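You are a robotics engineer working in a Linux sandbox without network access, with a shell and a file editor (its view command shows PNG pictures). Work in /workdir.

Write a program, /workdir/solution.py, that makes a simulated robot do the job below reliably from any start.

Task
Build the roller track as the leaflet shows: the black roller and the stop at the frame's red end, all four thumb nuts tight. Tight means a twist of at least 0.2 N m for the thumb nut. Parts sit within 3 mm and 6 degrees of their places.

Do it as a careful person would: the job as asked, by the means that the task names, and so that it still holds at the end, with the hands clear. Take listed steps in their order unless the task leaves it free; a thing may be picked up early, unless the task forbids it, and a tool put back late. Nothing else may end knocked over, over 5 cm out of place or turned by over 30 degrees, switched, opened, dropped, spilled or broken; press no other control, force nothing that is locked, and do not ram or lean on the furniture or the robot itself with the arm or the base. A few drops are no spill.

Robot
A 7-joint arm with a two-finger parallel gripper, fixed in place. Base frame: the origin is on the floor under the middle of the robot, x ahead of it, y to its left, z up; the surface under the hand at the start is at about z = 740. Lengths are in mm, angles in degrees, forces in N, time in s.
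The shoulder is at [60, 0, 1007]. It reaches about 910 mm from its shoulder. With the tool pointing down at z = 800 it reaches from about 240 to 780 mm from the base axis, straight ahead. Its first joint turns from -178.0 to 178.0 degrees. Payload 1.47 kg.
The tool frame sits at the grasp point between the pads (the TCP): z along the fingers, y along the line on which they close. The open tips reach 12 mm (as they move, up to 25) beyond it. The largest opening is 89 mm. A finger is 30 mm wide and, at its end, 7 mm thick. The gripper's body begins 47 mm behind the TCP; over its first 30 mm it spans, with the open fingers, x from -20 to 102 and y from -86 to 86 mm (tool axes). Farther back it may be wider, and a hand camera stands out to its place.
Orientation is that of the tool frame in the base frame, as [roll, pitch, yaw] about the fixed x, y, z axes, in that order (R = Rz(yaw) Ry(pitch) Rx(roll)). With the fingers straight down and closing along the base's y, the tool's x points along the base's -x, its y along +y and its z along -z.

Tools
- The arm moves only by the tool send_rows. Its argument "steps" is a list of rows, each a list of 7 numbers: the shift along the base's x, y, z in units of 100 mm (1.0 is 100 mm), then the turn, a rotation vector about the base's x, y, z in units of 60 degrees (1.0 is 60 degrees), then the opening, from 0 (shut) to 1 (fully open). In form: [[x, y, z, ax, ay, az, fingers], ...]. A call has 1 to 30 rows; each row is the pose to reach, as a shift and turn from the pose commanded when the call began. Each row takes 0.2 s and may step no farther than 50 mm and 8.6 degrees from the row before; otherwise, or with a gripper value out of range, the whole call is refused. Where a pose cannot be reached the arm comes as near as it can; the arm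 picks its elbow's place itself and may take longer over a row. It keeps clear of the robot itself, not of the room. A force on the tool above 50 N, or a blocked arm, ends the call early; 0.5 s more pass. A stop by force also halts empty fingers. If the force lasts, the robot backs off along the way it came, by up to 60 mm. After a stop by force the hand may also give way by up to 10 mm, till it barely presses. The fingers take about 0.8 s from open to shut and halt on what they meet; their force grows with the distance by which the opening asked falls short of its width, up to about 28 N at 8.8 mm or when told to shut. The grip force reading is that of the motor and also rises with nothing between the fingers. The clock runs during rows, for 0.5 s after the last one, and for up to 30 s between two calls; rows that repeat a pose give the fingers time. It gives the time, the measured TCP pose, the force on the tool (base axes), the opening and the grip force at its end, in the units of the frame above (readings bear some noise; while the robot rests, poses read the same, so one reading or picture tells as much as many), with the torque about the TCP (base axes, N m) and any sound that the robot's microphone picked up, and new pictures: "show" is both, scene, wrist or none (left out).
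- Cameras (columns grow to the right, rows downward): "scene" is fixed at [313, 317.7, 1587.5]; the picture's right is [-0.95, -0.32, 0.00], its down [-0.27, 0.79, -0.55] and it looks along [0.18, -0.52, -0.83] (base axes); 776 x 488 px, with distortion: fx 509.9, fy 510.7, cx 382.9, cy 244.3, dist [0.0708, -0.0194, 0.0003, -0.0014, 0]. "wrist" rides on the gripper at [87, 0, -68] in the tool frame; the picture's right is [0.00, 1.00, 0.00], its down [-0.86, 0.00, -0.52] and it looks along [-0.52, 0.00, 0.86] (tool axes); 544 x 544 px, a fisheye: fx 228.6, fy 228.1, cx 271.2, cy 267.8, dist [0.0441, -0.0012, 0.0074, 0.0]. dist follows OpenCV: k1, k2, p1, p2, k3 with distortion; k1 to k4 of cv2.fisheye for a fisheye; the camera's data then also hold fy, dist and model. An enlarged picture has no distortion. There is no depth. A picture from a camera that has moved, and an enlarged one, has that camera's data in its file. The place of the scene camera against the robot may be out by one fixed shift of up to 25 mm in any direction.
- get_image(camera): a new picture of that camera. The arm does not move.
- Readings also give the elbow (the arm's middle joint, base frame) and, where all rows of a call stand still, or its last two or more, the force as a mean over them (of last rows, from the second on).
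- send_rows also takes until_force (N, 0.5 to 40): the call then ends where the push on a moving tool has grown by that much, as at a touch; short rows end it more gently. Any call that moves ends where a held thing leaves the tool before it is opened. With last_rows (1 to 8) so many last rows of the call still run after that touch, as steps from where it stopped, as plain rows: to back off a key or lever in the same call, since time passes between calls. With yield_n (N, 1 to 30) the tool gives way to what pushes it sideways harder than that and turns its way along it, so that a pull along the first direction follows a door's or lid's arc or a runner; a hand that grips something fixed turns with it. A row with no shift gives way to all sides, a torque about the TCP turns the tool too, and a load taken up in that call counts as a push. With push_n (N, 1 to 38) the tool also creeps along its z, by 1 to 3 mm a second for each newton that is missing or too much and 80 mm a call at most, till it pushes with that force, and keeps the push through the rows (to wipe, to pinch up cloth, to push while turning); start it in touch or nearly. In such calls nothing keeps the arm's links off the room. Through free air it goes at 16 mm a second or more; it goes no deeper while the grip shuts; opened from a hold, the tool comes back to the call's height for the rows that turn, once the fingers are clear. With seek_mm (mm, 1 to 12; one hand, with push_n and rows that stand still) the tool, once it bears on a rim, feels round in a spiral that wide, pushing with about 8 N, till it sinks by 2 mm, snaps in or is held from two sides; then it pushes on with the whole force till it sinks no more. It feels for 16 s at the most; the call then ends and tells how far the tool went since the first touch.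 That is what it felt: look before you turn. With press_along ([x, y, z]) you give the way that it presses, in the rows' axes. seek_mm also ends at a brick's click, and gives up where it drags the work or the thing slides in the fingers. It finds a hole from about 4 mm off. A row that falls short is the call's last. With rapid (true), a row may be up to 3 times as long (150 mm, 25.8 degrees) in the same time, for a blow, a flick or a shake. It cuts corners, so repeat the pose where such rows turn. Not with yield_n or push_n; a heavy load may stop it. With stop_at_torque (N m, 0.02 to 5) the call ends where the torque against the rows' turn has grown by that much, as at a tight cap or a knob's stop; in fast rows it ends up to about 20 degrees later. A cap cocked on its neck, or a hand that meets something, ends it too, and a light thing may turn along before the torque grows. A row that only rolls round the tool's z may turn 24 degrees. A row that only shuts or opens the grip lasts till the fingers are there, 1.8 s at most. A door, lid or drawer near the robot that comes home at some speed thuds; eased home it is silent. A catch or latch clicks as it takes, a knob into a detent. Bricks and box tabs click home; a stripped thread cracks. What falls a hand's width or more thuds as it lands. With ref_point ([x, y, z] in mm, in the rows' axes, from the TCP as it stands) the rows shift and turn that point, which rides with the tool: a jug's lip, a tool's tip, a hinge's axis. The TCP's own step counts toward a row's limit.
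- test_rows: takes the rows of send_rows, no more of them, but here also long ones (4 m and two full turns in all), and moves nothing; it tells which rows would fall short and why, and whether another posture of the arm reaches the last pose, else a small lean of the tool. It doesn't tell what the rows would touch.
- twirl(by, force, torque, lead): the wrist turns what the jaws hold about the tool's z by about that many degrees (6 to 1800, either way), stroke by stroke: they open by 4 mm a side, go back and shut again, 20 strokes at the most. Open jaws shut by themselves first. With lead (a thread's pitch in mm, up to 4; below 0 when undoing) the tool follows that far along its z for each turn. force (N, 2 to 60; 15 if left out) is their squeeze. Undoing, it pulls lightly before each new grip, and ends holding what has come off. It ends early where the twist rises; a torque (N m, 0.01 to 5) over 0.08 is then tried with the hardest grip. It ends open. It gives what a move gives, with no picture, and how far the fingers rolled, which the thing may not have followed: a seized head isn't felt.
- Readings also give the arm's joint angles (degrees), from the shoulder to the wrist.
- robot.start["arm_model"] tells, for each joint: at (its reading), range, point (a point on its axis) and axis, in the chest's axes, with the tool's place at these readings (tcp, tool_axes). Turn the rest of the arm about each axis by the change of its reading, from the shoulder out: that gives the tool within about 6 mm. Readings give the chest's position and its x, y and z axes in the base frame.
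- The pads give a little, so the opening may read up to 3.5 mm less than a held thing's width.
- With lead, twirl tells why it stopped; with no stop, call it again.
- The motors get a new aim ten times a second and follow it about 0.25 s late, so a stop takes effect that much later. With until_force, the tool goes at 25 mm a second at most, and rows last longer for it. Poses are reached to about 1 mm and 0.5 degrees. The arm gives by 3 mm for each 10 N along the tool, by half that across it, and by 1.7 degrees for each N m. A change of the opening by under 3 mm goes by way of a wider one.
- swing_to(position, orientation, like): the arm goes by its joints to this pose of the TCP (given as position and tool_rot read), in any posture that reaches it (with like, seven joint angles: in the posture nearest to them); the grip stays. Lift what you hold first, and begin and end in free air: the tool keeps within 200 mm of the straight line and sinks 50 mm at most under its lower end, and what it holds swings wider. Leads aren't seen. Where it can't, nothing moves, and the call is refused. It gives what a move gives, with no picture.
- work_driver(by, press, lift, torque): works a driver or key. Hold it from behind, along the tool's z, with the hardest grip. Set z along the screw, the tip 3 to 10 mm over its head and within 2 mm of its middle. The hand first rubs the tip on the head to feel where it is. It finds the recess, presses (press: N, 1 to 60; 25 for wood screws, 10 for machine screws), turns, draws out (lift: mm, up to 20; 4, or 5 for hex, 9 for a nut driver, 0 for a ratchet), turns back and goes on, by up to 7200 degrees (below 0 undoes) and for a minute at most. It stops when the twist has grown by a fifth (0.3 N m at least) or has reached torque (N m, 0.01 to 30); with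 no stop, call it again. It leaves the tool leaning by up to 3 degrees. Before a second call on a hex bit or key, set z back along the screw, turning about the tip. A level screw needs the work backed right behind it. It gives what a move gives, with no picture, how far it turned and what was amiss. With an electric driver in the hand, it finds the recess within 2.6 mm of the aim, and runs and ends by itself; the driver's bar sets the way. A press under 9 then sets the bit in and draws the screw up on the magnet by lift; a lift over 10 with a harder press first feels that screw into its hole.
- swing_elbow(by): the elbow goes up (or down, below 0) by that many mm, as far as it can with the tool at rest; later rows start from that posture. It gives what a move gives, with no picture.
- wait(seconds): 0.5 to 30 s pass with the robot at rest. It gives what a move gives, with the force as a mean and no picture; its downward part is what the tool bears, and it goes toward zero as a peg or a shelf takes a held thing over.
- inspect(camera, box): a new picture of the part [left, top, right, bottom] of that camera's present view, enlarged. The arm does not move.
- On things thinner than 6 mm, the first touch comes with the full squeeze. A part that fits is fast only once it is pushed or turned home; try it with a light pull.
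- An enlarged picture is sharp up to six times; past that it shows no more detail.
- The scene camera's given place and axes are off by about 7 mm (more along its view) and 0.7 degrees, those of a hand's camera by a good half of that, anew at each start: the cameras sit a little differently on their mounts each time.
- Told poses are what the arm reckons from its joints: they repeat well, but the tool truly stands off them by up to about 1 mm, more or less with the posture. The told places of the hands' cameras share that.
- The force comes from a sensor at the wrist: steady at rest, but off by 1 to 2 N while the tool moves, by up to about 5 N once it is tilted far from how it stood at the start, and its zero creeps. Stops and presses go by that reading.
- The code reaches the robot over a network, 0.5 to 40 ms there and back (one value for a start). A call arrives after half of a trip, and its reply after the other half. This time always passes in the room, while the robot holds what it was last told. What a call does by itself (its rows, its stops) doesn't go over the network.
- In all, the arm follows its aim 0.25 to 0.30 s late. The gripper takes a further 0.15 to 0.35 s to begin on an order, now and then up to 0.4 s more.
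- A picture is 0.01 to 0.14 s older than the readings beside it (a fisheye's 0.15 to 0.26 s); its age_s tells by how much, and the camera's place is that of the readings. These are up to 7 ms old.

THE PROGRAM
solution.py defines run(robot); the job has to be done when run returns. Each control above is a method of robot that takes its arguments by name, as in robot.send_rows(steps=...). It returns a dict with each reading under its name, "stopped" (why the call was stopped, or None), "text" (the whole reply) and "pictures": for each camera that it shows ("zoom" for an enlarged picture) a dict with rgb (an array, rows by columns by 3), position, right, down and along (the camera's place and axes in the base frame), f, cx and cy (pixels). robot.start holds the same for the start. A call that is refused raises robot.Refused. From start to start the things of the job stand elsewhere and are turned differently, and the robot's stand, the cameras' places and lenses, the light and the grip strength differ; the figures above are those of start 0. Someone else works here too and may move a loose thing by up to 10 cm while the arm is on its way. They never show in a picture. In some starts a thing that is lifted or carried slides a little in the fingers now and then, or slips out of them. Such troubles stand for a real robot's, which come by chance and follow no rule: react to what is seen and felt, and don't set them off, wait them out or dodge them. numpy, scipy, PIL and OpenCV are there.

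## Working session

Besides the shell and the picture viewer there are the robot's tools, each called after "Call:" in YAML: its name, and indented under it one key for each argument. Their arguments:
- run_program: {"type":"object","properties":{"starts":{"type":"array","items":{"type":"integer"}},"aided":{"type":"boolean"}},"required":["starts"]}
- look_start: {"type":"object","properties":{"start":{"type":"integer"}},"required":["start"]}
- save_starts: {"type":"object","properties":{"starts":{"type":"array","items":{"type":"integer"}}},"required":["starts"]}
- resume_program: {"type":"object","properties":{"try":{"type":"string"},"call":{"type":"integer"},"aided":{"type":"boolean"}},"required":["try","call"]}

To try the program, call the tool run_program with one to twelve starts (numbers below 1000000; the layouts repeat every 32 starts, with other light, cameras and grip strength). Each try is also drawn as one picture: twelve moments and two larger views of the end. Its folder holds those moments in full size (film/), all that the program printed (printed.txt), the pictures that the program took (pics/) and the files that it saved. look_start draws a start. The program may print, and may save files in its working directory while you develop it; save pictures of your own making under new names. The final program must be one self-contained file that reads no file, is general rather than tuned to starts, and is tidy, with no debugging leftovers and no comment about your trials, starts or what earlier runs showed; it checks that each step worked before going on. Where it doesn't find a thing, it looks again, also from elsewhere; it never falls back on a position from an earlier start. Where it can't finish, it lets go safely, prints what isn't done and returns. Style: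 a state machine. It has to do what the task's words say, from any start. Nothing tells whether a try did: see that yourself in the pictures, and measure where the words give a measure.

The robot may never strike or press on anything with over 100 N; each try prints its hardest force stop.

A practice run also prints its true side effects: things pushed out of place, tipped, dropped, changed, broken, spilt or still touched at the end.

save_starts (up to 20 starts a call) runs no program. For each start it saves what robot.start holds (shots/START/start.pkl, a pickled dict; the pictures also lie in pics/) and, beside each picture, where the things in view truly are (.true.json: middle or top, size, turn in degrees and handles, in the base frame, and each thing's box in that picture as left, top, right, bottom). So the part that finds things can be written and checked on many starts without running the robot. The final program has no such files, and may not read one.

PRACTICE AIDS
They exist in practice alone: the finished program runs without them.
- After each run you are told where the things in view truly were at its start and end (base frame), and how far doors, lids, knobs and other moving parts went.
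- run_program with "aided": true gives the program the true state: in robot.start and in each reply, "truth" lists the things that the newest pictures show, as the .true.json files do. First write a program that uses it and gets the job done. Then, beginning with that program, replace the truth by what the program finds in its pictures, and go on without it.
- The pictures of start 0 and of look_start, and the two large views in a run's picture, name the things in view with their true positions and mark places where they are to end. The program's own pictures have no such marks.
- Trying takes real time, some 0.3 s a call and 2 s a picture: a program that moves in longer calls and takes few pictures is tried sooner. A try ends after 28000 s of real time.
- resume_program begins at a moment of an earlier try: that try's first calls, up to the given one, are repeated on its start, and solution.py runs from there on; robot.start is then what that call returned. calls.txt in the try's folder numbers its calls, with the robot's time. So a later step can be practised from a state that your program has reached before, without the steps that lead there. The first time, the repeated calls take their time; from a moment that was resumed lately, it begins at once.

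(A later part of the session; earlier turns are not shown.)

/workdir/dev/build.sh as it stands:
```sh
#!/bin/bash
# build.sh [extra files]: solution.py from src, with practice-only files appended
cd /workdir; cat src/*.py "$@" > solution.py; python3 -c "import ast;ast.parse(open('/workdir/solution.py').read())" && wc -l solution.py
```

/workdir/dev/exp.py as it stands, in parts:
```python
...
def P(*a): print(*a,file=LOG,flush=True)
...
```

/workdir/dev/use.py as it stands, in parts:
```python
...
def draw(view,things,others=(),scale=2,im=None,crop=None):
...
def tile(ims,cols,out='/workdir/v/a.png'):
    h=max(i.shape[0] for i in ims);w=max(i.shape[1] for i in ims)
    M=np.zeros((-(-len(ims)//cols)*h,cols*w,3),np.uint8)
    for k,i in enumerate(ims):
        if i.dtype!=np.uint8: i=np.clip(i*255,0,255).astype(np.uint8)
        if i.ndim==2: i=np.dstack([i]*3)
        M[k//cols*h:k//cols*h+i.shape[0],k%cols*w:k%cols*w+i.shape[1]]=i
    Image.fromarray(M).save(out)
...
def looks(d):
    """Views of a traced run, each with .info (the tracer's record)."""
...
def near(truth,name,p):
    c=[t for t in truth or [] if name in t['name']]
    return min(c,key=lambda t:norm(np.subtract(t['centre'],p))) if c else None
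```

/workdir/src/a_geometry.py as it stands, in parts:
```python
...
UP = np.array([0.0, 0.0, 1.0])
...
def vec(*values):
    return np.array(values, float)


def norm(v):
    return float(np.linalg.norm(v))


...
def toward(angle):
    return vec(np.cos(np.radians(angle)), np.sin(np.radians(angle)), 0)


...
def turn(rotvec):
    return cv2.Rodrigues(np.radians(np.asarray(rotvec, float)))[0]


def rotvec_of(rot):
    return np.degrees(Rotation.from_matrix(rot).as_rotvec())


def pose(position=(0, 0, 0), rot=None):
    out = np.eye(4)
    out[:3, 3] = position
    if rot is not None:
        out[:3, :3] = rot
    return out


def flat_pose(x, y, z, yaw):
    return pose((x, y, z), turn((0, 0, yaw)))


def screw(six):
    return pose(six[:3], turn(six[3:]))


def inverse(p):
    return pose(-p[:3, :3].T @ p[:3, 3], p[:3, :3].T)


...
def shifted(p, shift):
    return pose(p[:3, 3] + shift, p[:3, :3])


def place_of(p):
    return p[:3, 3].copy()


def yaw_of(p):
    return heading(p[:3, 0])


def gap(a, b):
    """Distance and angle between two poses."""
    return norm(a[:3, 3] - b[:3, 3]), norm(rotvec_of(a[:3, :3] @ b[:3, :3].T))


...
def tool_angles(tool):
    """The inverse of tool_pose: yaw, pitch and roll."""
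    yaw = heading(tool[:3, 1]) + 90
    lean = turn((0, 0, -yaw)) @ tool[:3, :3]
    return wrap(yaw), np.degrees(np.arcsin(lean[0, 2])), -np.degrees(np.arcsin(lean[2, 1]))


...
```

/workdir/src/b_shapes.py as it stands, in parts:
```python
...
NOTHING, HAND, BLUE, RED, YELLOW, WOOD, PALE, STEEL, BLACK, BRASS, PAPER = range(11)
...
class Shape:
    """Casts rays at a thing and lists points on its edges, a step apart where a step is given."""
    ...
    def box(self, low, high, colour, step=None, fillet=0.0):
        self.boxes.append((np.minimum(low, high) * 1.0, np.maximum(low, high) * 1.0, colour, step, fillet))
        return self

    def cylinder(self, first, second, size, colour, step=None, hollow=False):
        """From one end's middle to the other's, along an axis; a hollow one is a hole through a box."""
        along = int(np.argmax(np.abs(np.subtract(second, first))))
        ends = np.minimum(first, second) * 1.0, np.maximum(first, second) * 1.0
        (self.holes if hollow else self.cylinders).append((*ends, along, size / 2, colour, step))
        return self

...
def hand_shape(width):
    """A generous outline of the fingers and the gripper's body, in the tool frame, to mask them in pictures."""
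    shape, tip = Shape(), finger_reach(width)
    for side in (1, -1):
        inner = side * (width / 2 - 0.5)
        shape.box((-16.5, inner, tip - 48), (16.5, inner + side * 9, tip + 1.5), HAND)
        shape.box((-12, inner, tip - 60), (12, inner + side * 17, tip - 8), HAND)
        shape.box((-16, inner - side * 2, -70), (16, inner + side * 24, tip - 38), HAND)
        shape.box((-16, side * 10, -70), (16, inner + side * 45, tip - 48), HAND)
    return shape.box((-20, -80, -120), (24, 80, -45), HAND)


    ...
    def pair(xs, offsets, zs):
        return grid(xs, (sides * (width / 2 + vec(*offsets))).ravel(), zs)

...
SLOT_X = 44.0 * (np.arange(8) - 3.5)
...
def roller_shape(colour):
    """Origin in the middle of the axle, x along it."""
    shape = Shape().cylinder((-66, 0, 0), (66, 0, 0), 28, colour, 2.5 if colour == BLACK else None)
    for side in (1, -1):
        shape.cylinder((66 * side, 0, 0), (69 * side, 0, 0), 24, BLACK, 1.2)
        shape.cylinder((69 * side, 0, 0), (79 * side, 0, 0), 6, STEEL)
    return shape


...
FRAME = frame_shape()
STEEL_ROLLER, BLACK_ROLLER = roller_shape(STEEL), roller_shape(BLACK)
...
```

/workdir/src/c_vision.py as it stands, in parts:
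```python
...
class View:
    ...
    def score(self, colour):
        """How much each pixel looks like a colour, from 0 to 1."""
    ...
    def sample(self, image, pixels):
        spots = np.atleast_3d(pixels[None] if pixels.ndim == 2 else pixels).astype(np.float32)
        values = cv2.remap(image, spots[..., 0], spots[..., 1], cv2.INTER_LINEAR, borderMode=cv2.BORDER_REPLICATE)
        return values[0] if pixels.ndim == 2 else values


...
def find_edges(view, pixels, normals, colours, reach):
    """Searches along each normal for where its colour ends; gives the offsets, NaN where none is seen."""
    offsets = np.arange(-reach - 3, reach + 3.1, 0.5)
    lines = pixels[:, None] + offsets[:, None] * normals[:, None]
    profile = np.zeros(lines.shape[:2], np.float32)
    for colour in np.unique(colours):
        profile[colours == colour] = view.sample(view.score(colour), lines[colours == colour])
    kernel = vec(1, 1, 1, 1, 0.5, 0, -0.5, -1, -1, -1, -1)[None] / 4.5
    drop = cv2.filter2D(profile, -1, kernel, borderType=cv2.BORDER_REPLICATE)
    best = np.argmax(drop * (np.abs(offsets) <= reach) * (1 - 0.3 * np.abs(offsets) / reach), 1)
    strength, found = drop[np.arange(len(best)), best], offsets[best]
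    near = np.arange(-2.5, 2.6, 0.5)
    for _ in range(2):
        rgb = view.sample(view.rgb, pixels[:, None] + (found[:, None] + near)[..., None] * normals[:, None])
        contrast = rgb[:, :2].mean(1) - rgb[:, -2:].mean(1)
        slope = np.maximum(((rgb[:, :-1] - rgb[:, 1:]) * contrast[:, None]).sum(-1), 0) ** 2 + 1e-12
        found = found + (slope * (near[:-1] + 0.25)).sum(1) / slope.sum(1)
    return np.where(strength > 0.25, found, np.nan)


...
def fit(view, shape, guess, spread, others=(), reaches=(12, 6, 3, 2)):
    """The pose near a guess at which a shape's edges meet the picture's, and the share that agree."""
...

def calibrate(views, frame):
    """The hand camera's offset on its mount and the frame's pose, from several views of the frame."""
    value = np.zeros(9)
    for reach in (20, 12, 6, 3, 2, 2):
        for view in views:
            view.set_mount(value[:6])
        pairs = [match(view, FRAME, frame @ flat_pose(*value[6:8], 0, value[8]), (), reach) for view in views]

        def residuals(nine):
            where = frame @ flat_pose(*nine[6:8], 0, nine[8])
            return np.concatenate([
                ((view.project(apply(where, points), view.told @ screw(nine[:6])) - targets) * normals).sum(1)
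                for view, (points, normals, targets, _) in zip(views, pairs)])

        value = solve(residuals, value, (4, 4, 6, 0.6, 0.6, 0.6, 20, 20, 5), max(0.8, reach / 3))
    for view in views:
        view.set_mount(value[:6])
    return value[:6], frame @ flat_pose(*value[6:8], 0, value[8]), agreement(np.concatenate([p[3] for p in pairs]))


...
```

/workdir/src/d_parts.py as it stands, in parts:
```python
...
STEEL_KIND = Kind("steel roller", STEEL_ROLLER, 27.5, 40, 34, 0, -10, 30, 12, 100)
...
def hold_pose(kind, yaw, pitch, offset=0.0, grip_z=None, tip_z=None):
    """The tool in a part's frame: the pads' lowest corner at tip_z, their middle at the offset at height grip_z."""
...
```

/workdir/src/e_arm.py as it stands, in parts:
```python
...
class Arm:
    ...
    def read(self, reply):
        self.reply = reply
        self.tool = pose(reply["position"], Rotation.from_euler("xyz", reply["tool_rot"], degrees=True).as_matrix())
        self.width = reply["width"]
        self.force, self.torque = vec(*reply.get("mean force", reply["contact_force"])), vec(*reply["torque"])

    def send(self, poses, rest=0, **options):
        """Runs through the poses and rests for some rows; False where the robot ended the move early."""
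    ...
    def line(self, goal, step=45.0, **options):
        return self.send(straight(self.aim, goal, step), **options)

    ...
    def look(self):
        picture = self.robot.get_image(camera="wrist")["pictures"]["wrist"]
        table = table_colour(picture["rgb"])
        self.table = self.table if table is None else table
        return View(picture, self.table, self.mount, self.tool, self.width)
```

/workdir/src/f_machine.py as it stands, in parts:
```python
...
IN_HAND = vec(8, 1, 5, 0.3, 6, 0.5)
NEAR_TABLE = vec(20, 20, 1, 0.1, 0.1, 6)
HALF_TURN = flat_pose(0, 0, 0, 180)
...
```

View /workdir/v/a.png

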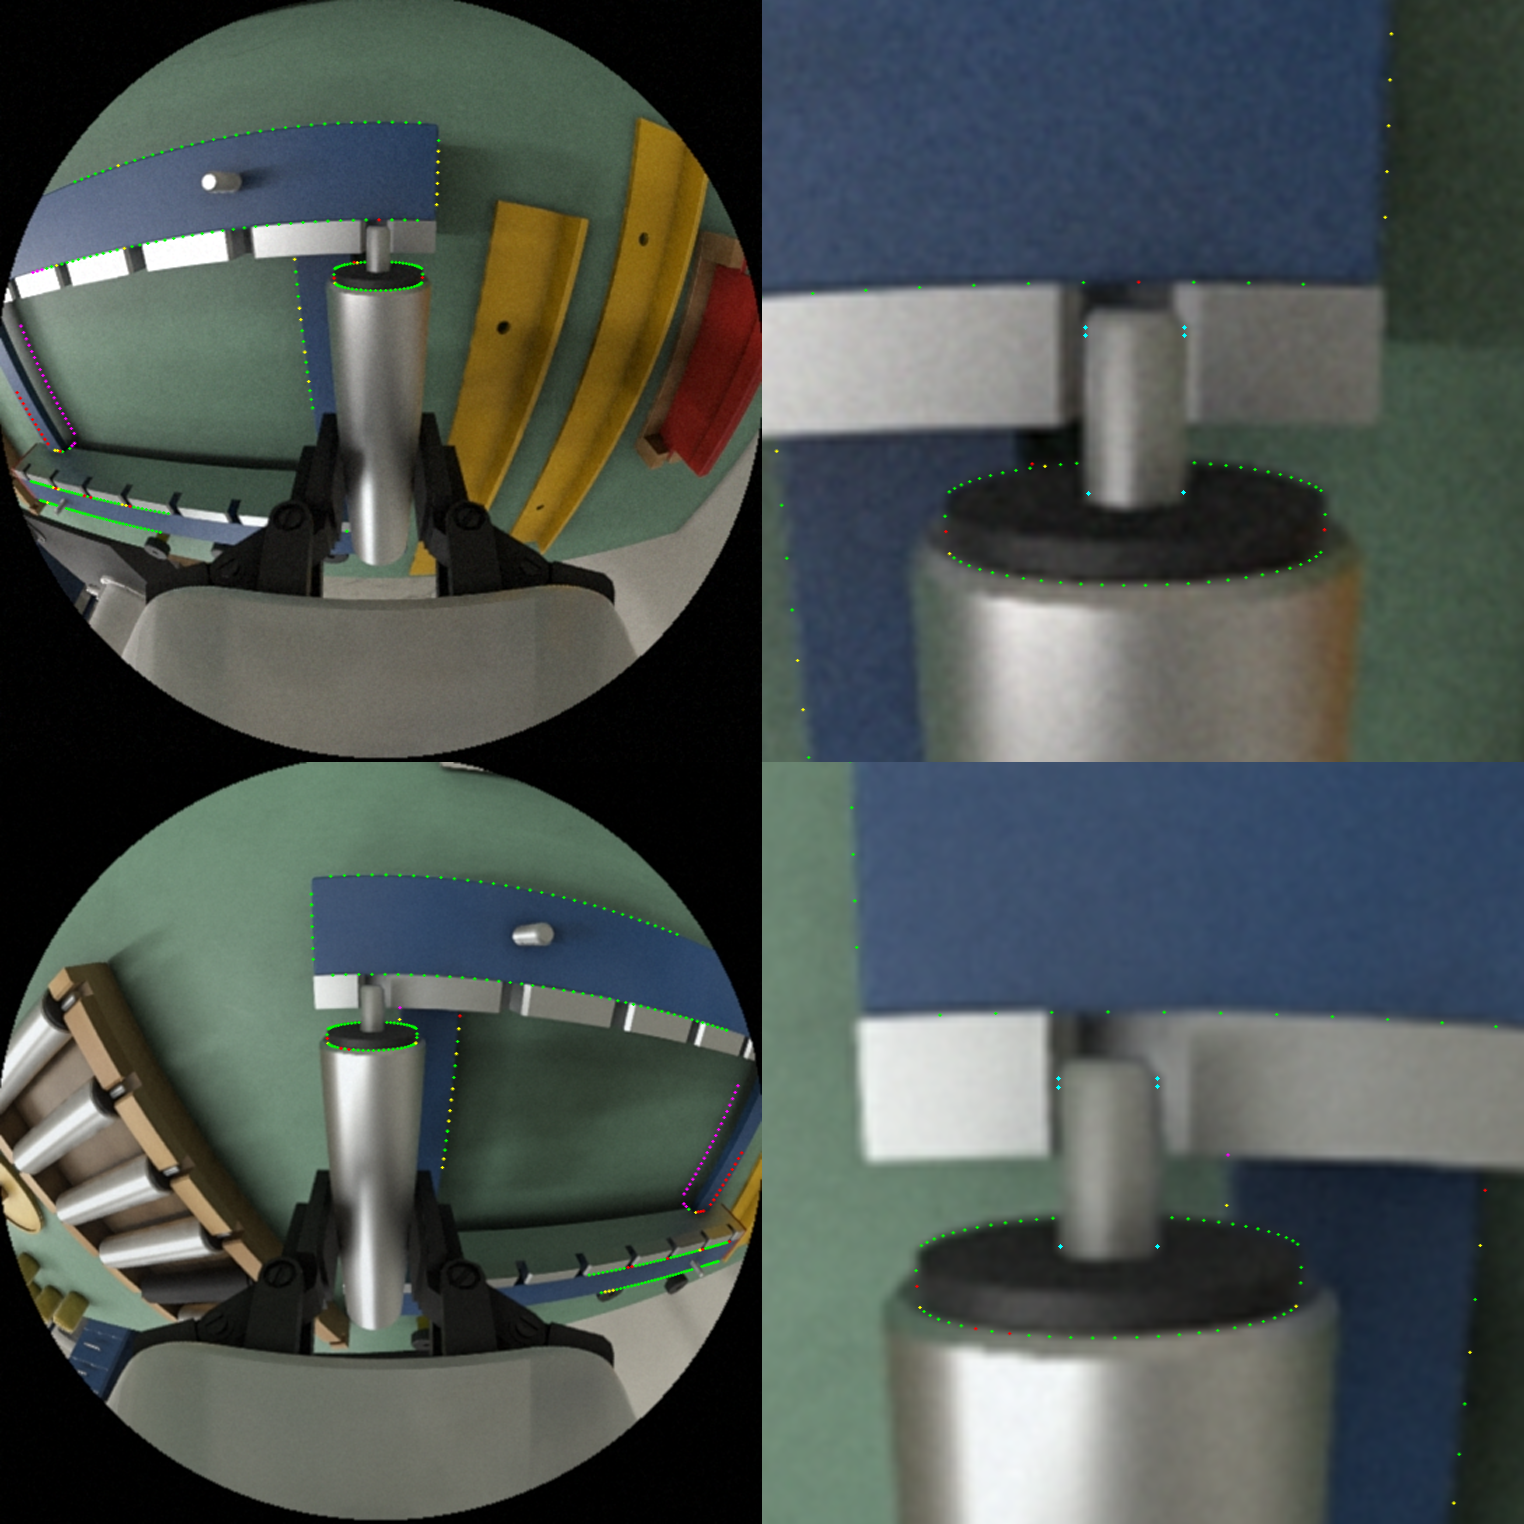

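```bash
cd /workdir; python3 - <<'E'
import re
s=open('src/b_shapes.py').read()
s=s.replace('''    shape = Shape().cylinder((-66, 0, 0), (66, 0, 0), 28, colour, 2.5 if colour == BLACK else None)
    for side in (1, -1):
        shape.cylinder((66 * side, 0, 0), (69 * side, 0, 0), 24, BLACK, 1.2)
        shape.cylinder((69 * side, 0, 0), (79 * side, 0, 0), 6, STEEL)''','''    shape = Shape().cylinder((-65, 0, 0), (65, 0, 0), 28, colour, 2.5)
    for side in (1, -1):
        shape.cylinder((65 * side, 0, 0), (68 * side, 0, 0), 24, BLACK, 1.5)
        shape.cylinder((68 * side, 0, 0), (79.5 * side, 0, 0), 6, STEEL)''')
open('src/b_shapes.py','w').write(s)
s=open('src/c_vision.py').read()
old=s[s.index('    profile = np.zeros(lines.shape[:2], np.float32)'):s.index('    best = np.argmax(drop')]
new='''    kernel = vec(1, 1, 1, 1, 0.5, 0, -0.5, -1, -1, -1, -1)[None] / 4.5
    drop = np.zeros(lines.shape[:2], np.float32)
    for colour in np.unique(colours):
        profile = view.sample(view.rgb if colour == STEEL else view.score(colour), lines[colours == colour])
        step = cv2.filter2D(profile, -1, kernel, borderType=cv2.BORDER_REPLICATE)
        drop[colours == colour] = np.sqrt(np.linalg.norm(step, axis=2)) if colour == STEEL else step
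'''
s=s.replace(old,new)
open('src/c_vision.py','w').write(s)
E
cat > /tmp/c1.py <<'E'
exec(open('/workdir/dev/use.py').read())
ims=[]
for d in ['013_start3','013_start16']:
  V=looks(d)
  for k,v in enumerate(V):
    i=v.info
    if i['state']!='align': continue
    g=i['tool']@inverse(hold_pose(STEEL_KIND,0,0))
    w,q=fit(v,STEEL_ROLLER,g,IN_HAND); F,qf=fit(v,FRAME,i['frame'],NEAR_TABLE,[(STEEL_ROLLER,w)])
    tr=near(i['truth'],'roller',place_of(w)); tf=near(i['truth'],'frame',place_of(F))
    if not tr or not tf: continue
    tF=vec(*tf['centre'])-3*toward(tf['yaw'])
    R=v.tool[:3,:3]
    print(d,k,'q%.2f %.2f'%(q,qf),'roller err(tool axes)',(place_of(w)-tr['centre'])@R,'rel',((place_of(w)-tr['centre']-place_of(F)+tF)@R)[:2],'held',place_of(inverse(v.tool)@w),rotvec_of((inverse(g)@w)[:3,:3]),tr['foot_top_z'])
    ims.append(draw(v,[(STEEL_ROLLER,w)],scale=3)[130*3:440*3,215*3:330*3])
tile(ims[::2][:5]+ims[-1:],6)
E
python3 /tmp/c1.py; sed -n 25,36p runs/013_start3/calls.txt | cut -c1-150
```

```text
013_start3 11 q0.94 0.80 roller err(tool axes) [-0.3   1.27 -0.46] rel [-0.62  0.41] held [ 1.46  0.46 14.24] [0.   1.9  0.26] [789.0, 824.0]
013_start3 12 q0.92 0.78 roller err(tool axes) [-0.9   0.45 -1.52] rel [ 0.01 -0.88] held [ 1.    0.07 12.93] [ 0.   -0.07  0.03] [786.0, 830.0]
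013_start3 13 q0.91 0.76 roller err(tool axes) [-0.79  0.46 -1.42] rel [-1.18 -0.47] held [ 0.79  0.36 13.46] [ 0.   -0.01  0.18] [789.0, 826.0]
013_start3 14 q0.95 0.78 roller err(tool axes) [-0.62  0.61 -1.38] rel [-1.69 -0.56] held [ 1.09  0.21 13.28] [0.   0.34 0.09] [791.0, 826.0]
013_start3 15 q0.89 0.78 roller err(tool axes) [-0.61  1.56 -1.83] rel [-1.05  0.5 ] held [ 0.91  0.56 12.34] [-0.   -2.02  0.3 ] [787.0, 829.0]
013_start3 16 q0.89 0.79 roller err(tool axes) [-0.53  0.93 -1.01] rel [-2.33  0.25] held [ 0.63  0.62 12.75] [-0.   -1.97  0.23] [789.0, 824.0]
013_start3 19 q0.61 0.73 roller err(tool axes) [-3.24  3.73 13.06] rel [-3.    3.19] held [-2.34  3.48 32.27] [-0.   -0.63  1.54] [786.0, 819.0]
013_start3 20 q0.64 0.71 roller err(tool axes) [-3.04  3.74 14.22] rel [-2.17  2.94] held [-2.18  3.21 32.76] [-0.   -0.84  1.59] [790.0, 827.0]
013_start3 21 q0.70 0.71 roller err(tool axes) [-3.82  4.15 14.55] rel [-3.35  3.08] held [-2.49  3.22 33.8 ] [0.   0.59 1.08] [792.0, 827.0]
013_start16 19 q0.95 0.80 roller err(tool axes) [ 1.05  0.63 -1.78] rel [0.35 1.24] held [-0.41 -0.   13.52] [0.   2.46 0.05] [789.0, 824.0]
013_start16 22 q0.84 0.72 roller err(tool axes) [ 1.3  -0.55 -0.72] rel [0.6 0. ] held [-0.73 -0.83 14.37] [-0.    2.24 -0.06] [790.0, 824.0]
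013_start16 23 q0.85 0.71 roller err(tool axes) [ 1.42  0.07 -1.68] rel [1.73 0.35] held [-0.34  0.06 13.86] [0.   2.32 0.13] [785.0, 825.0]
25 39.0 s send_rows
26 41.0 s send_rows
27 42.4 s send_rows
28 43.6 s send_rows
29 48.4 s send_rows
30 48.4 s get_image
31 49.6 s send_rows
32 51.3 s send_rows
33 53.1 s send_rows
34 53.1 s get_image
35 54.3 s send_rows
36 54.3 s get_image
```

View /workdir/v/a.png

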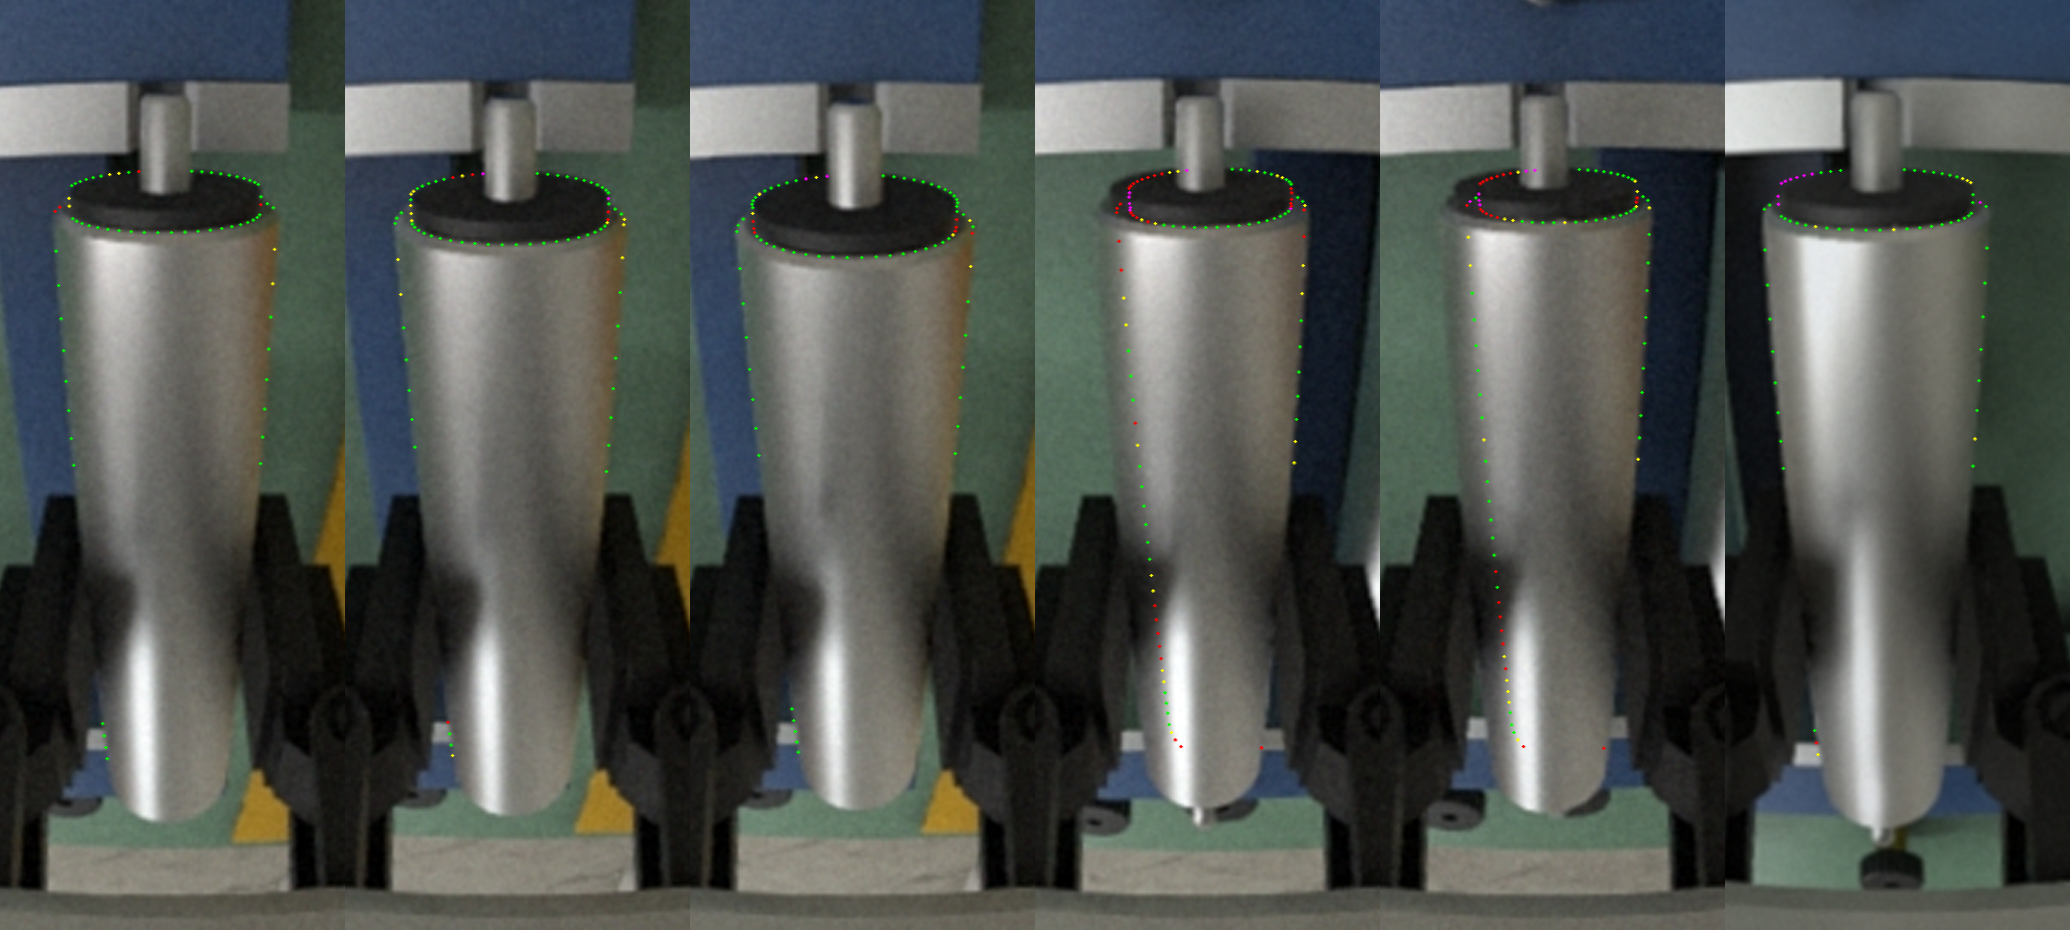

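```bash
cd /workdir; python3 - <<'E'
s=open('src/b_shapes.py').read()
s=s.replace('''    return shape.box((-20, -80, -120), (24, 80, -45), HAND)
''','''    for y in range(-80, 80, 20):
        shape.box((-20, y, -120), (24, y + 20, -45), HAND)
    return shape
''')
open('src/b_shapes.py','w').write(s)
s=open('src/c_vision.py').read()
s=s.replace('''def calibrate(views, frame):''','''def fit_held(view, shape, guess):
    """Fits a part between the pads, where it can only slide along its x and z and pivot about its y."""
    best = guess, 0.0
    for x, z, pitch in [(0, 0, 0), *product((0, 8, -8, 16, -16), (0, -7, -14), (0, 7, -7))]:
        attempt = fit(view, shape, guess @ screw((x, 0, z, 0, pitch, 0)), (8, 0.05, 5, 0.02, 6, 0.02), (), (10, 5, 3))
        best = max(best, attempt, key=lambda pair: pair[1])
        if best[1] > 0.8:
            break
    return fit(view, shape, best[0], (2, 1, 2, 0.2, 2, 0.5), (), (2, 2))


def calibrate(views, frame):''')
open('src/c_vision.py','w').write(s)
E
sed -i 's/w,q=fit(v,STEEL_ROLLER,g,IN_HAND)/t0=time.time(); w,q=fit_held(v,STEEL_ROLLER,g); print("%.1fs"%(time.time()-t0),end=" ")/' /tmp/c1.py; python3 /tmp/c1.py
cat > /tmp/e1.py <<'E'
def run(robot):
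    a=Arm(robot); a.opening=0; a.mount=vec(0.53,-0.24,-1.66,-0.4,0.03,0.19)
    frame=flat_pose(388.0,507.5,740,-178.81); held=inverse(hold_pose(STEEL_KIND,0,0))
    seat=flat_pose(SLOT_X[0],0,41,90)@HALF_TURN
    a.line(shifted(a.aim,11*UP),rest=2)
    def measure():
        nonlocal frame,held
        for k in range(2):
            v=a.look(); w,q=fit_held(v,STEEL_ROLLER,a.tool@held); held=inverse(a.tool)@w
            F,qf=fit(v,FRAME,frame,NEAR_TABLE,[(STEEL_ROLLER,w)]); frame=flat_pose(*F[:2,3],740,yaw_of(F))
            goal=F@seat@inverse(held)
            if gap(a.aim,shifted(goal,26*UP))[0]<2: break
            a.line(shifted(goal,26*UP),rest=2)
        P('measure q',q,qf,'held',place_of(held),'goal',place_of(goal),np.array(tool_angles(goal)),'frame',place_of(F),yaw_of(F))
        return goal
    for dx,dy,dyaw in [(0,0,0),(0,1.5,0),(0,-2.5,0),(0,0,1.2),(2.5,0,0),(-2.5,0,0),(0,4,0)]:
        goal=measure(); R=turn((0,0,tool_angles(goal)[0]))
        g=pose(place_of(goal)+R@vec(dx,dy,0),turn((0,0,dyaw))@goal[:3,:3])
        a.line(shifted(g,14*UP),rest=2); F0,T0=a.force,a.torque
        P('== offset',dx,dy,dyaw)
        for h in (12,10,8,6,4,2,0,-2):
            a.send([shifted(g,h*UP)]); F=(a.force-F0)@R; T=(a.torque-T0)@R
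            P('  h',h,'at',(place_of(a.tool)-place_of(goal))@R,'rot',rotvec_of(a.tool[:3,:3]@goal[:3,:3].T)@R,'F',F.round(1),'T',T,'w',a.width)
            if F[2]>14: break
        a.line(shifted(goal,26*UP),rest=2)
    for dx,dy,dyaw,opt in [(0,2,0,dict(yield_n=2)),(0,-2,0.5,dict(yield_n=2)),(0,2,0,dict(until_force=20)),(0,2,0.5,dict(yield_n=1,push_n=6))]:
        goal=measure(); R=turn((0,0,tool_angles(goal)[0]))
        g=pose(place_of(goal)+R@vec(dx,dy,0),turn((0,0,dyaw))@goal[:3,:3])
        a.line(shifted(g,14*UP),rest=2); F0,T0=a.force,a.torque
        P('== offset',dx,dy,dyaw,opt,a.reply['time'])
        if 'push_n' in opt: a.send([a.aim]*14,**opt)
        else: a.line(shifted(g,-2*UP),2,**opt)
        F=(a.force-F0)@R; T=(a.torque-T0)@R
        P('  at',(place_of(a.tool)-place_of(goal))@R,'rot',rotvec_of(a.tool[:3,:3]@goal[:3,:3].T)@R,'F',F.round(1),'T',T,'w',a.width,a.reply['time'],a.reply['stopped'])
        a.aim=a.tool; a.line(shifted(a.tool,26*UP),rest=2)
    measure()
E
dev/build.sh dev/exp.py /tmp/e1.py
```

```text
0.0s 013_start3 11 q0.91 0.81 roller err(tool axes) [-0.55  1.12  1.6 ] rel [-0.86  0.25] held [ 1.21  0.31 16.31] [0.   1.01 0.11] [789.0, 824.0]
0.0s 013_start3 12 q0.90 0.79 roller err(tool axes) [-1.2   0.47  0.95] rel [-0.28 -0.87] held [ 0.71  0.09 15.41] [-0.   -1.11  0.08] [786.0, 830.0]
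0.0s 013_start3 13 q0.90 0.76 roller err(tool axes) [-0.98  0.29  0.81] rel [-1.36 -0.64] held [ 0.6   0.19 15.69] [-0.   -1.05  0.03] [789.0, 826.0]
0.0s 013_start3 14 q0.90 0.78 roller err(tool axes) [-0.85  0.58  0.68] rel [-1.91 -0.6 ] held [ 0.86  0.18 15.35] [-0.   -0.55  0.04] [791.0, 826.0]
0.0s 013_start3 15 q0.88 0.78 roller err(tool axes) [-0.79  1.3   0.48] rel [-1.23  0.24] held [ 0.72  0.3  14.66] [-0.   -3.12  0.07] [787.0, 829.0]
0.0s 013_start3 16 q0.82 0.78 roller err(tool axes) [-0.71  0.75  1.28] rel [-2.48 -0.  ] held [ 0.44  0.44 15.04] [-0.   -3.01  0.04] [789.0, 824.0]
0.4s 013_start3 19 q0.85 0.74 roller err(tool axes) [-0.74  0.63  0.82] rel [-0.51  0.1 ] held [ 0.16  0.38 20.03] [0.   1.11 0.08] [786.0, 819.0]
0.0s 013_start3 20 q0.86 0.72 roller err(tool axes) [-0.48  0.71  1.43] rel [ 0.4  -0.04] held [ 0.37  0.19 19.96] [0.   1.18 0.06] [790.0, 827.0]
0.0s 013_start3 21 q0.84 0.72 roller err(tool axes) [-0.76  1.23  0.41] rel [-0.29  0.16] held [ 0.57  0.3  19.66] [0.   1.94 0.16] [792.0, 827.0]
0.0s 013_start16 19 q0.92 0.80 roller err(tool axes) [0.73 0.43 0.75] rel [0.03 1.03] held [-0.74 -0.21 16.05] [-0.    1.35 -0.1 ] [789.0, 824.0]
0.5s 013_start16 22 q0.80 0.72 roller err(tool axes) [ 1.1  -0.33  1.14] rel [0.41 0.22] held [-0.92 -0.61 16.23] [0.   1.27 0.22] [790.0, 824.0]
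0.0s 013_start16 23 q0.86 0.71 roller err(tool axes) [ 1.32 -0.01  0.2 ] rel [1.62 0.25] held [-0.44 -0.02 15.74] [0.   1.09 0.06] [785.0, 825.0]
1290 solution.py
```

Call:
resume_program:
  try: "013_start3"
  call: 31

```text
start 3: the program ran to its end; ended at 137 s after 104 calls; force stops 0; side effects: track roller is still touched; picture: runs/014_start3/film.png
truly, at the start (base frame, mm): track frame middle [384.0, 507.0, 773.0], turned -179.0 degrees; steel roller middle [23.0, 325.0, 763.0], turned 87.0 degrees; steel roller middle [26.0, 378.0, 763.0], turned 87.0 degrees; steel roller middle [31.0, 484.0, 763.0], turned 87.0 degrees; steel roller middle [34.0, 537.0, 763.0], turned 87.0 degrees; steel roller middle [36.0, 590.0, 763.0], turned 87.0 degrees; steel roller middle [39.0, 643.0, 763.0], turned 87.0 degrees; brake roller middle [28.0, 431.0, 763.0], turned 87.0 degrees; end stop middle [761.0, 528.0, 774.0], turned 7.0 degrees; guide rail middle [605.0, 428.0, 750.0], turned 88.0 degrees; guide rail middle [687.0, 487.0, 750.0], turned 90.0 degrees; thumb nut middle [314.0, 306.0, 755.0], turned -173.0 degrees; thumb nut middle [405.0, 329.0, 755.0], turned -36.0 degrees; thumb nut middle [506.0, 354.0, 755.0], turned -174.0 degrees; thumb nut middle [458.0, 338.0, 755.0], turned -91.0 degrees; roller rack middle [31.0, 483.0, 755.0], turned 87.0 degrees
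truly, at the end (base frame, mm): track frame middle [384.0, 507.0, 773.0], turned -179.0 degrees; steel roller middle [542.0, 510.0, 804.0], turned 1.0 degrees; steel roller middle [26.0, 378.0, 763.0], turned 87.0 degrees; steel roller middle [36.0, 590.0, 763.0], turned 87.0 degrees; steel roller middle [39.0, 643.0, 763.0], turned 87.0 degrees; end stop middle [761.0, 528.0, 774.0], turned 7.0 degrees; guide rail middle [605.0, 428.0, 750.0], turned 88.0 degrees; guide rail middle [687.0, 487.0, 750.0], turned 90.0 degrees; thumb nut middle [314.0, 306.0, 755.0], turned -173.0 degrees; thumb nut middle [405.0, 329.0, 755.0], turned -36.0 degrees; thumb nut middle [506.0, 354.0, 755.0], turned -174.0 degrees; thumb nut middle [458.0, 338.0, 755.0], turned -91.0 degrees; stop holder middle [761.0, 528.0, 753.0], turned 7.0 degrees; roller track leaflet middle [419.0, 779.0, 873.0], turned 6.0 degrees
```

```bash
cd /workdir; cut -c1-200 runs/014_start3/log.txt
```

```text
measure q 0.9090909090909091 0.7767857142857143 held [ 0.91  0.37 16.32] goal [541.82 509.17 796.48] [91.06  0.99  0.06] frame [388.14 507.13 739.34] -178.81268409512032
== offset 0 0 0
  h 12 at [-0.27 -0.18 12.32] rot [-0.26 -0.01  0.03] F [0.2 0.  0.2] T [-0.01  0.02  0.01] w 27.7
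  h 10 at [-0.27 -0.08 10.32] rot [-0.26 -0.01  0.13] F [-0.3 -0.1  0.1] T [ 0.01 -0.04  0.01] w 27.7
  h 8 at [-0.27  0.02  7.92] rot [-0.26 -0.01  0.03] F [-0.2 -0.2  0.2] T [ 0.03 -0.02  0.01] w 27.7
  h 6 at [-0.17 -0.18  6.62] rot [-0.26 -0.01  0.03] F [-0.3 -0.2  0.1] T [ 0.05 -0.04  0.  ] w 27.7
  h 4 at [-0.07  0.02  4.62] rot [-0.26 -0.11  0.03] F [-0.   0.1  0.3] T [0. 0. 0.] w 27.7
  h 2 at [-0.07 -0.08  2.22] rot [-0.26 -0.11  0.03] F [-0.   0.2  0.4] T [ 0.01 -0.01 -0.01] w 27.7
  h 0 at [-0.17 -0.28  0.72] rot [-0.26  0.09  0.03] F [-0.3 -0.2  1. ] T [0.02 0.02 0.01] w 27.7
  h -2 at [-0.27 -0.18  0.52] rot [0.04 0.19 0.14] F [ 0.5 -0.6  3.9] T [0.01 0.29 0.04] w 27.7
measure q 0.8522727272727273 0.7577092511013216 held [ 0.69  0.39 16.09] goal [541.26 508.84 795.51] [91.09  0.93  0.11] frame [387.56 506.62 738.72] -178.8498014738493
== offset 0 1.5 0
  h 12 at [-0.31  1.47 11.99] rot [-0.01 -0.27  0.11] F [-0.  -0.6  0.5] T [0.04 0.01 0.04] w 27.7
  h 10 at [-0.62  1.07 11.29] rot [-0.01 -0.27  0.11] F [ 0.2 -0.8  1.3] T [-0.02  0.12  0.09] w 27.7
  h 8 at [-0.63  0.67  7.99] rot [-0.01 -0.27  0.21] F [-0.3 -2.   0.8] T [-0.02  0.06  0.15] w 27.7
  h 6 at [0.27 0.45 7.39] rot [-0.01 -0.47  0.11] F [-0.4 -2.6  1.6] T [ 0.02 -0.02  0.06] w 27.7
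  h 4 at [-0.53  0.47  4.69] rot [-0.11 -0.37  0.01] F [-0.4 -3.3  0.9] T [-0.04  0.03  0.04] w 27.7
  h 2 at [-0.73  0.57  2.99] rot [-0.11 -0.37  0.01] F [ 0.3 -3.6  1.3] T [-0.04  0.02  0.02] w 27.7
  h 0 at [-0.23  0.66  1.59] rot [-0.21 -0.17  0.01] F [ 0.6 -3.8  2.1] T [-0.02  0.14  0.01] w 27.7
  h -2 at [-0.23  0.66  1.49] rot [-0.21 -0.07  0.01] F [-0.1 -3.1  4.1] T [-0.02  0.25 -0.01] w 27.7
measure q 0.9090909090909091 0.7522123893805309 held [ 0.93  0.23 16.27] goal [541.68 508.49 796.16] [91.03  1.3   0.04] frame [387.87 506.76 739.02] -178.89154249230836
== offset 0 -2.5 0
  h 12 at [-0.33 -2.32 12.34] rot [ 0.06 -0.1   0.07] F [-0.3  0.1  0.1] T [ 0.01 -0.02 -0.01] w 27.7
  h 10 at [-0.12 -1.82 11.24] rot [-0.04  0.2  -0.03] F [0.  1.5 2.8] T [ 0.    0.23 -0.11] w 27.7
  h 8 at [-0.8  -0.41  7.04] rot [0.36 0.   0.08] F [-0.6  4.1  0.5] T [ 0.05  0.02 -0.12] w 27.7
  h 6 at [ 0.2  -0.53  6.54] rot [ 0.26 -0.1   0.08] F [-1.3  4.7  2.6] T [ 0.08 -0.04 -0.07] w 27.7
  h 4 at [-0.4  -0.41  2.54] rot [0.36 0.   0.08] F [-0.2  3.9  0.4] T [ 0.02 -0.   -0.04] w 27.7
  h 2 at [ 0.3  -0.43  1.24] rot [0.26 0.   0.08] F [-0.4  3.9  1.4] T [ 0.06  0.07 -0.03] w 27.7
  h 0 at [ 0.31 -0.33  1.24] rot [0.26 0.   0.08] F [0.2 3.8 2.5] T [ 0.07  0.1  -0.06] w 27.7
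  h -2 at [ 0.31 -0.33  0.94] rot [0.16 0.3  0.07] F [0.2 4.1 4.9] T [ 0.09  0.31 -0.05] w 27.7
measure q 0.9090909090909091 0.7927927927927928 held [ 0.91  0.43 16.23] goal [541.69 509.11 796.92] [91.13  1.32  0.03] frame [388.1  507.33 739.79] -178.87002346583753
== offset 0 0 1.2
  h 12 at [ 0.1   0.29 11.38] rot [-0.02 -0.08  1.17] F [-0.3 -0.  -0.1] T [ 0.01 -0.05  0.  ] w 27.7
  h 10 at [-0.    0.39 10.48] rot [-0.12 -0.08  1.17] F [0.2 0.1 0.7] T [ 0.02  0.06 -0.02] w 27.7
  h 8 at [0.31 0.89 7.58] rot [ 0.07 -0.08  0.87] F [-0.3  2.6 -0.7] T [ 0.07 -0.08 -0.21] w 27.7
  h 6 at [0.41 0.78 7.48] rot [ 0.07 -0.08  0.77] F [-0.5  3.2  0.9] T [ 0.1   0.09 -0.27] w 27.7
  h 4 at [0.3  0.59 6.38] rot [-0.02 -0.18  0.67] F [0.4 2.8 2.1] T [ 0.05  0.08 -0.31] w 27.7
  h 2 at [-0.1   0.39  2.98] rot [-0.03 -0.08  0.67] F [0.5 1.9 0.5] T [ 0.08  0.04 -0.35] w 27.7
  h 0 at [0.3  0.39 1.08] rot [-0.03 -0.08  0.67] F [1.1 2.2 0.4] T [ 0.06  0.08 -0.35] w 27.7
  h -2 at [0.4  0.48 0.28] rot [-0.03 -0.08  0.67] F [0.5 2.9 2.3] T [ 0.07  0.11 -0.35] w 27.7
measure q 0.8764044943820225 0.7601809954751131 held [ 0.65  0.58 16.33] goal [541.62 508.92 796.85] [91.41  1.48  0.05] frame [388.17 506.83 739.67] -178.82638465940934
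== offset 2.5 0 0
  h 12 at [ 2.47 -0.44 12.45] rot [-0.05  0.08 -0.11] F [-0.   0.   0.1] T [-0.03 -0.02  0.  ] w 27.7
  h 10 at [ 2.17 -0.43 10.95] rot [-0.05  0.08 -0.11] F [-0.2 -0.2  0. ] T [ 0.01 -0.04  0.01] w 27.7
  h 8 at [ 2.37 -0.53  9.15] rot [-0.05 -0.02 -0.21] F [-1.1  0.9  2.9] T [-0.   -0.05 -0.06] w 27.7
  h 6 at [ 2.17 -0.33  8.45] rot [-0.05 -0.42 -0.31] F [-3.   2.7  5.2] T [-0.03 -0.24 -0.07] w 27.7
  h 4 at [ 2.07 -0.43  6.35] rot [-0.05 -0.32 -0.31] F [-4.2  2.   5.1] T [ 0.02 -0.27 -0.1 ] w 27.7
  h 2 at [ 1.97 -0.62  4.35] rot [-0.05 -0.32 -0.31] F [-4.2  2.   5. ] T [ 0.03 -0.27 -0.09] w 27.7
  h 0 at [ 1.97 -0.62  4.05] rot [-0.15 -0.22 -0.41] F [-4.6  2.7  7.1] T [ 0.05 -0.15 -0.1 ] w 27.7
  h -2 at [ 1.97 -0.62  4.05] rot [-0.15 -0.22 -0.41] F [-5.8  4.2 10.5] T [ 0.08 -0.09 -0.11] w 27.7
measure q 0.8686868686868687 0.7906976744186046 held [ 0.97  0.13 15.13] goal [541.62 509.73 795.94] [91.21 -1.69  0.03] frame [387.75 507.11 739.85] -178.83574795879625
== offset -2.5 0 0
  h 12 at [-2.74 -0.52 12.26] rot [-0.13  0.11  0.29] F [ 0.2 -0.1  0.3] T [0.05 0.03 0.01] w 27.7
  h 10 at [-2.03 -0.34 11.46] rot [-0.23  0.31  0.29] F [ 1.3 -0.6  3.3] T [0.03 0.17 0.06] w 27.7
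  h 8 at [-2.04 -0.54 10.16] rot [-0.33  0.51  0.4 ] F [ 1.3 -0.5  4.2] T [-0.01  0.22  0.06] w 27.7
  h 6 at [-1.73 -0.14  8.56] rot [-0.33  0.51  0.4 ] F [ 1.8 -0.4  4. ] T [-0.    0.27  0.05] w 27.7
  h 4 at [-1.62  0.35  2.56] rot [-0.03 -0.09  0.29] F [ 2.3 -0.7 -1.1] T [-0.01 -0.06 -0.09] w 27.7
  h 2 at [-1.63  0.05  2.86] rot [-0.13  0.01  0.19] F [2.3 1.  0.8] T [ 0.02  0.03 -0.07] w 27.7
  h 0 at [-1.83 -0.04  1.36] rot [-0.13 -0.09  0.09] F [2.1 1.4 1.5] T [ 0.03 -0.07 -0.1 ] w 27.7
  h -2 at [-1.83 -0.14  0.86] rot [-0.13 -0.49 -0.01] F [-0.9  4.3  5. ] T [ 0.1  -0.26 -0.14] w 27.7
measure q 0.8791208791208791 0.7752293577981652 held [ 0.73  0.09 15.11] goal [541.82 508.95 795.28] [91.2   1.02  0.03] frame [387.91 506.84 739.24] -178.86141660436428
== offset 0 4 0
  h 12 at [ 0.23  3.92 12.12] rot [-0.13  0.12  0.3 ] F [-0.  -0.2  0.4] T [-0.03  0.03  0.01] w 27.7
  h 10 at [-0.18  3.53 11.42] rot [-0.13  0.32  0.4 ] F [ 0.3 -1.2  1.6] T [-0.02  0.15  0.07] w 27.7
  h 8 at [-0.4   2.23  9.42] rot [-0.33  0.32  0.5 ] F [ 0.6 -3.   3.2] T [-0.09  0.1   0.14] w 27.7
  h 6 at [-0.4   2.23  9.32] rot [-0.43  0.32  0.5 ] F [-0.5 -3.3  5.2] T [-0.07  0.15  0.13] w 27.7
  h 4 at [-1.13  1.05  3.32] rot [-0.33  0.12 -0.1 ] F [-0.  -5.1 -0. ] T [-0.1  -0.04 -0.12] w 27.7
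  h 2 at [-1.33  1.15  2.52] rot [-0.33  0.12 -0.1 ] F [-0.2 -4.5  1.8] T [-0.12 -0.09 -0.11] w 27.7
  h 0 at [-1.03  1.15  0.72] rot [-0.33  0.12 -0.  ] F [-0.1 -4.4  2.1] T [-0.1  -0.01 -0.1 ] w 27.7
  h -2 at [-1.03  1.15  0.42] rot [-0.43  0.22 -0.  ] F [-0.6 -3.7  3.5] T [-0.1   0.11 -0.09] w 27.7
measure q 0.8295454545454546 0.7692307692307693 held [ 0.97  0.21 16.91] goal [541.38 509.02 796.59] [91.17  1.25  0.08] frame [387.52 507.12 738.9 ] -178.81434586684804
== offset 0 2 0 {'yield_n': 2} 116.6
  at [-0.41  0.59  0.81] rot [-0.08  0.25 -0.07] F [-0.9 -1.6  4.5] T [-0.    0.31  0.  ] w 27.7 118.7 None
measure q 0.8651685393258427 0.7545454545454545 held [ 1.06  0.3  16.99] goal [541.85 508.68 797.46] [91.02  1.46  0.03] frame [388.14 507.14 739.55] -178.87061238521105
== offset 0 -2 0.5 {'yield_n': 2} 121.2
  at [ 0.12  0.05 -0.66] rot [-0.03  0.06  0.28] F [-0.6  2.4  4.6] T [ 0.04  0.33 -0.09] w 27.7 123.3 None
measure q 0.8837209302325582 0.7808219178082192 held [ 0.9   0.12 17.05] goal [541.92 508.3  796.  ] [91.14  2.2   0.12] frame [387.93 506.73 738.29] -178.87240487671826
== offset 0 2 0 {'until_force': 20} 125.7
  at [0.42 1.01 0.3 ] rot [-0.32  0.   -0.24] F [-1.   1.2  7.8] T [ 0.03  0.27 -0.09] w 27.7 127.9 None
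measure q 0.813953488372093 0.7729257641921398 held [ 0.83  0.09 16.72] goal [541.57 508.25 797.07] [91.18  3.31  0.07] frame [387.59 506.89 739.59] -178.84302219555195
== offset 0 2 0.5 {'yield_n': 1, 'push_n': 6} 131.6
  at [ 1.57  0.74 -0.67] rot [-0.37  0.81 -0.19] F [-0.7 -1.1  2.8] T [-0.01  0.32  0.05] w 27.7 134.9 None
measure q 0.927710843373494 0.7954545454545454 held [ 0.8   0.48 16.58] goal [541.75 508.15 797.06] [91.06  3.57  0.04] frame [388.2  506.8  739.64] -178.82267072138126
```

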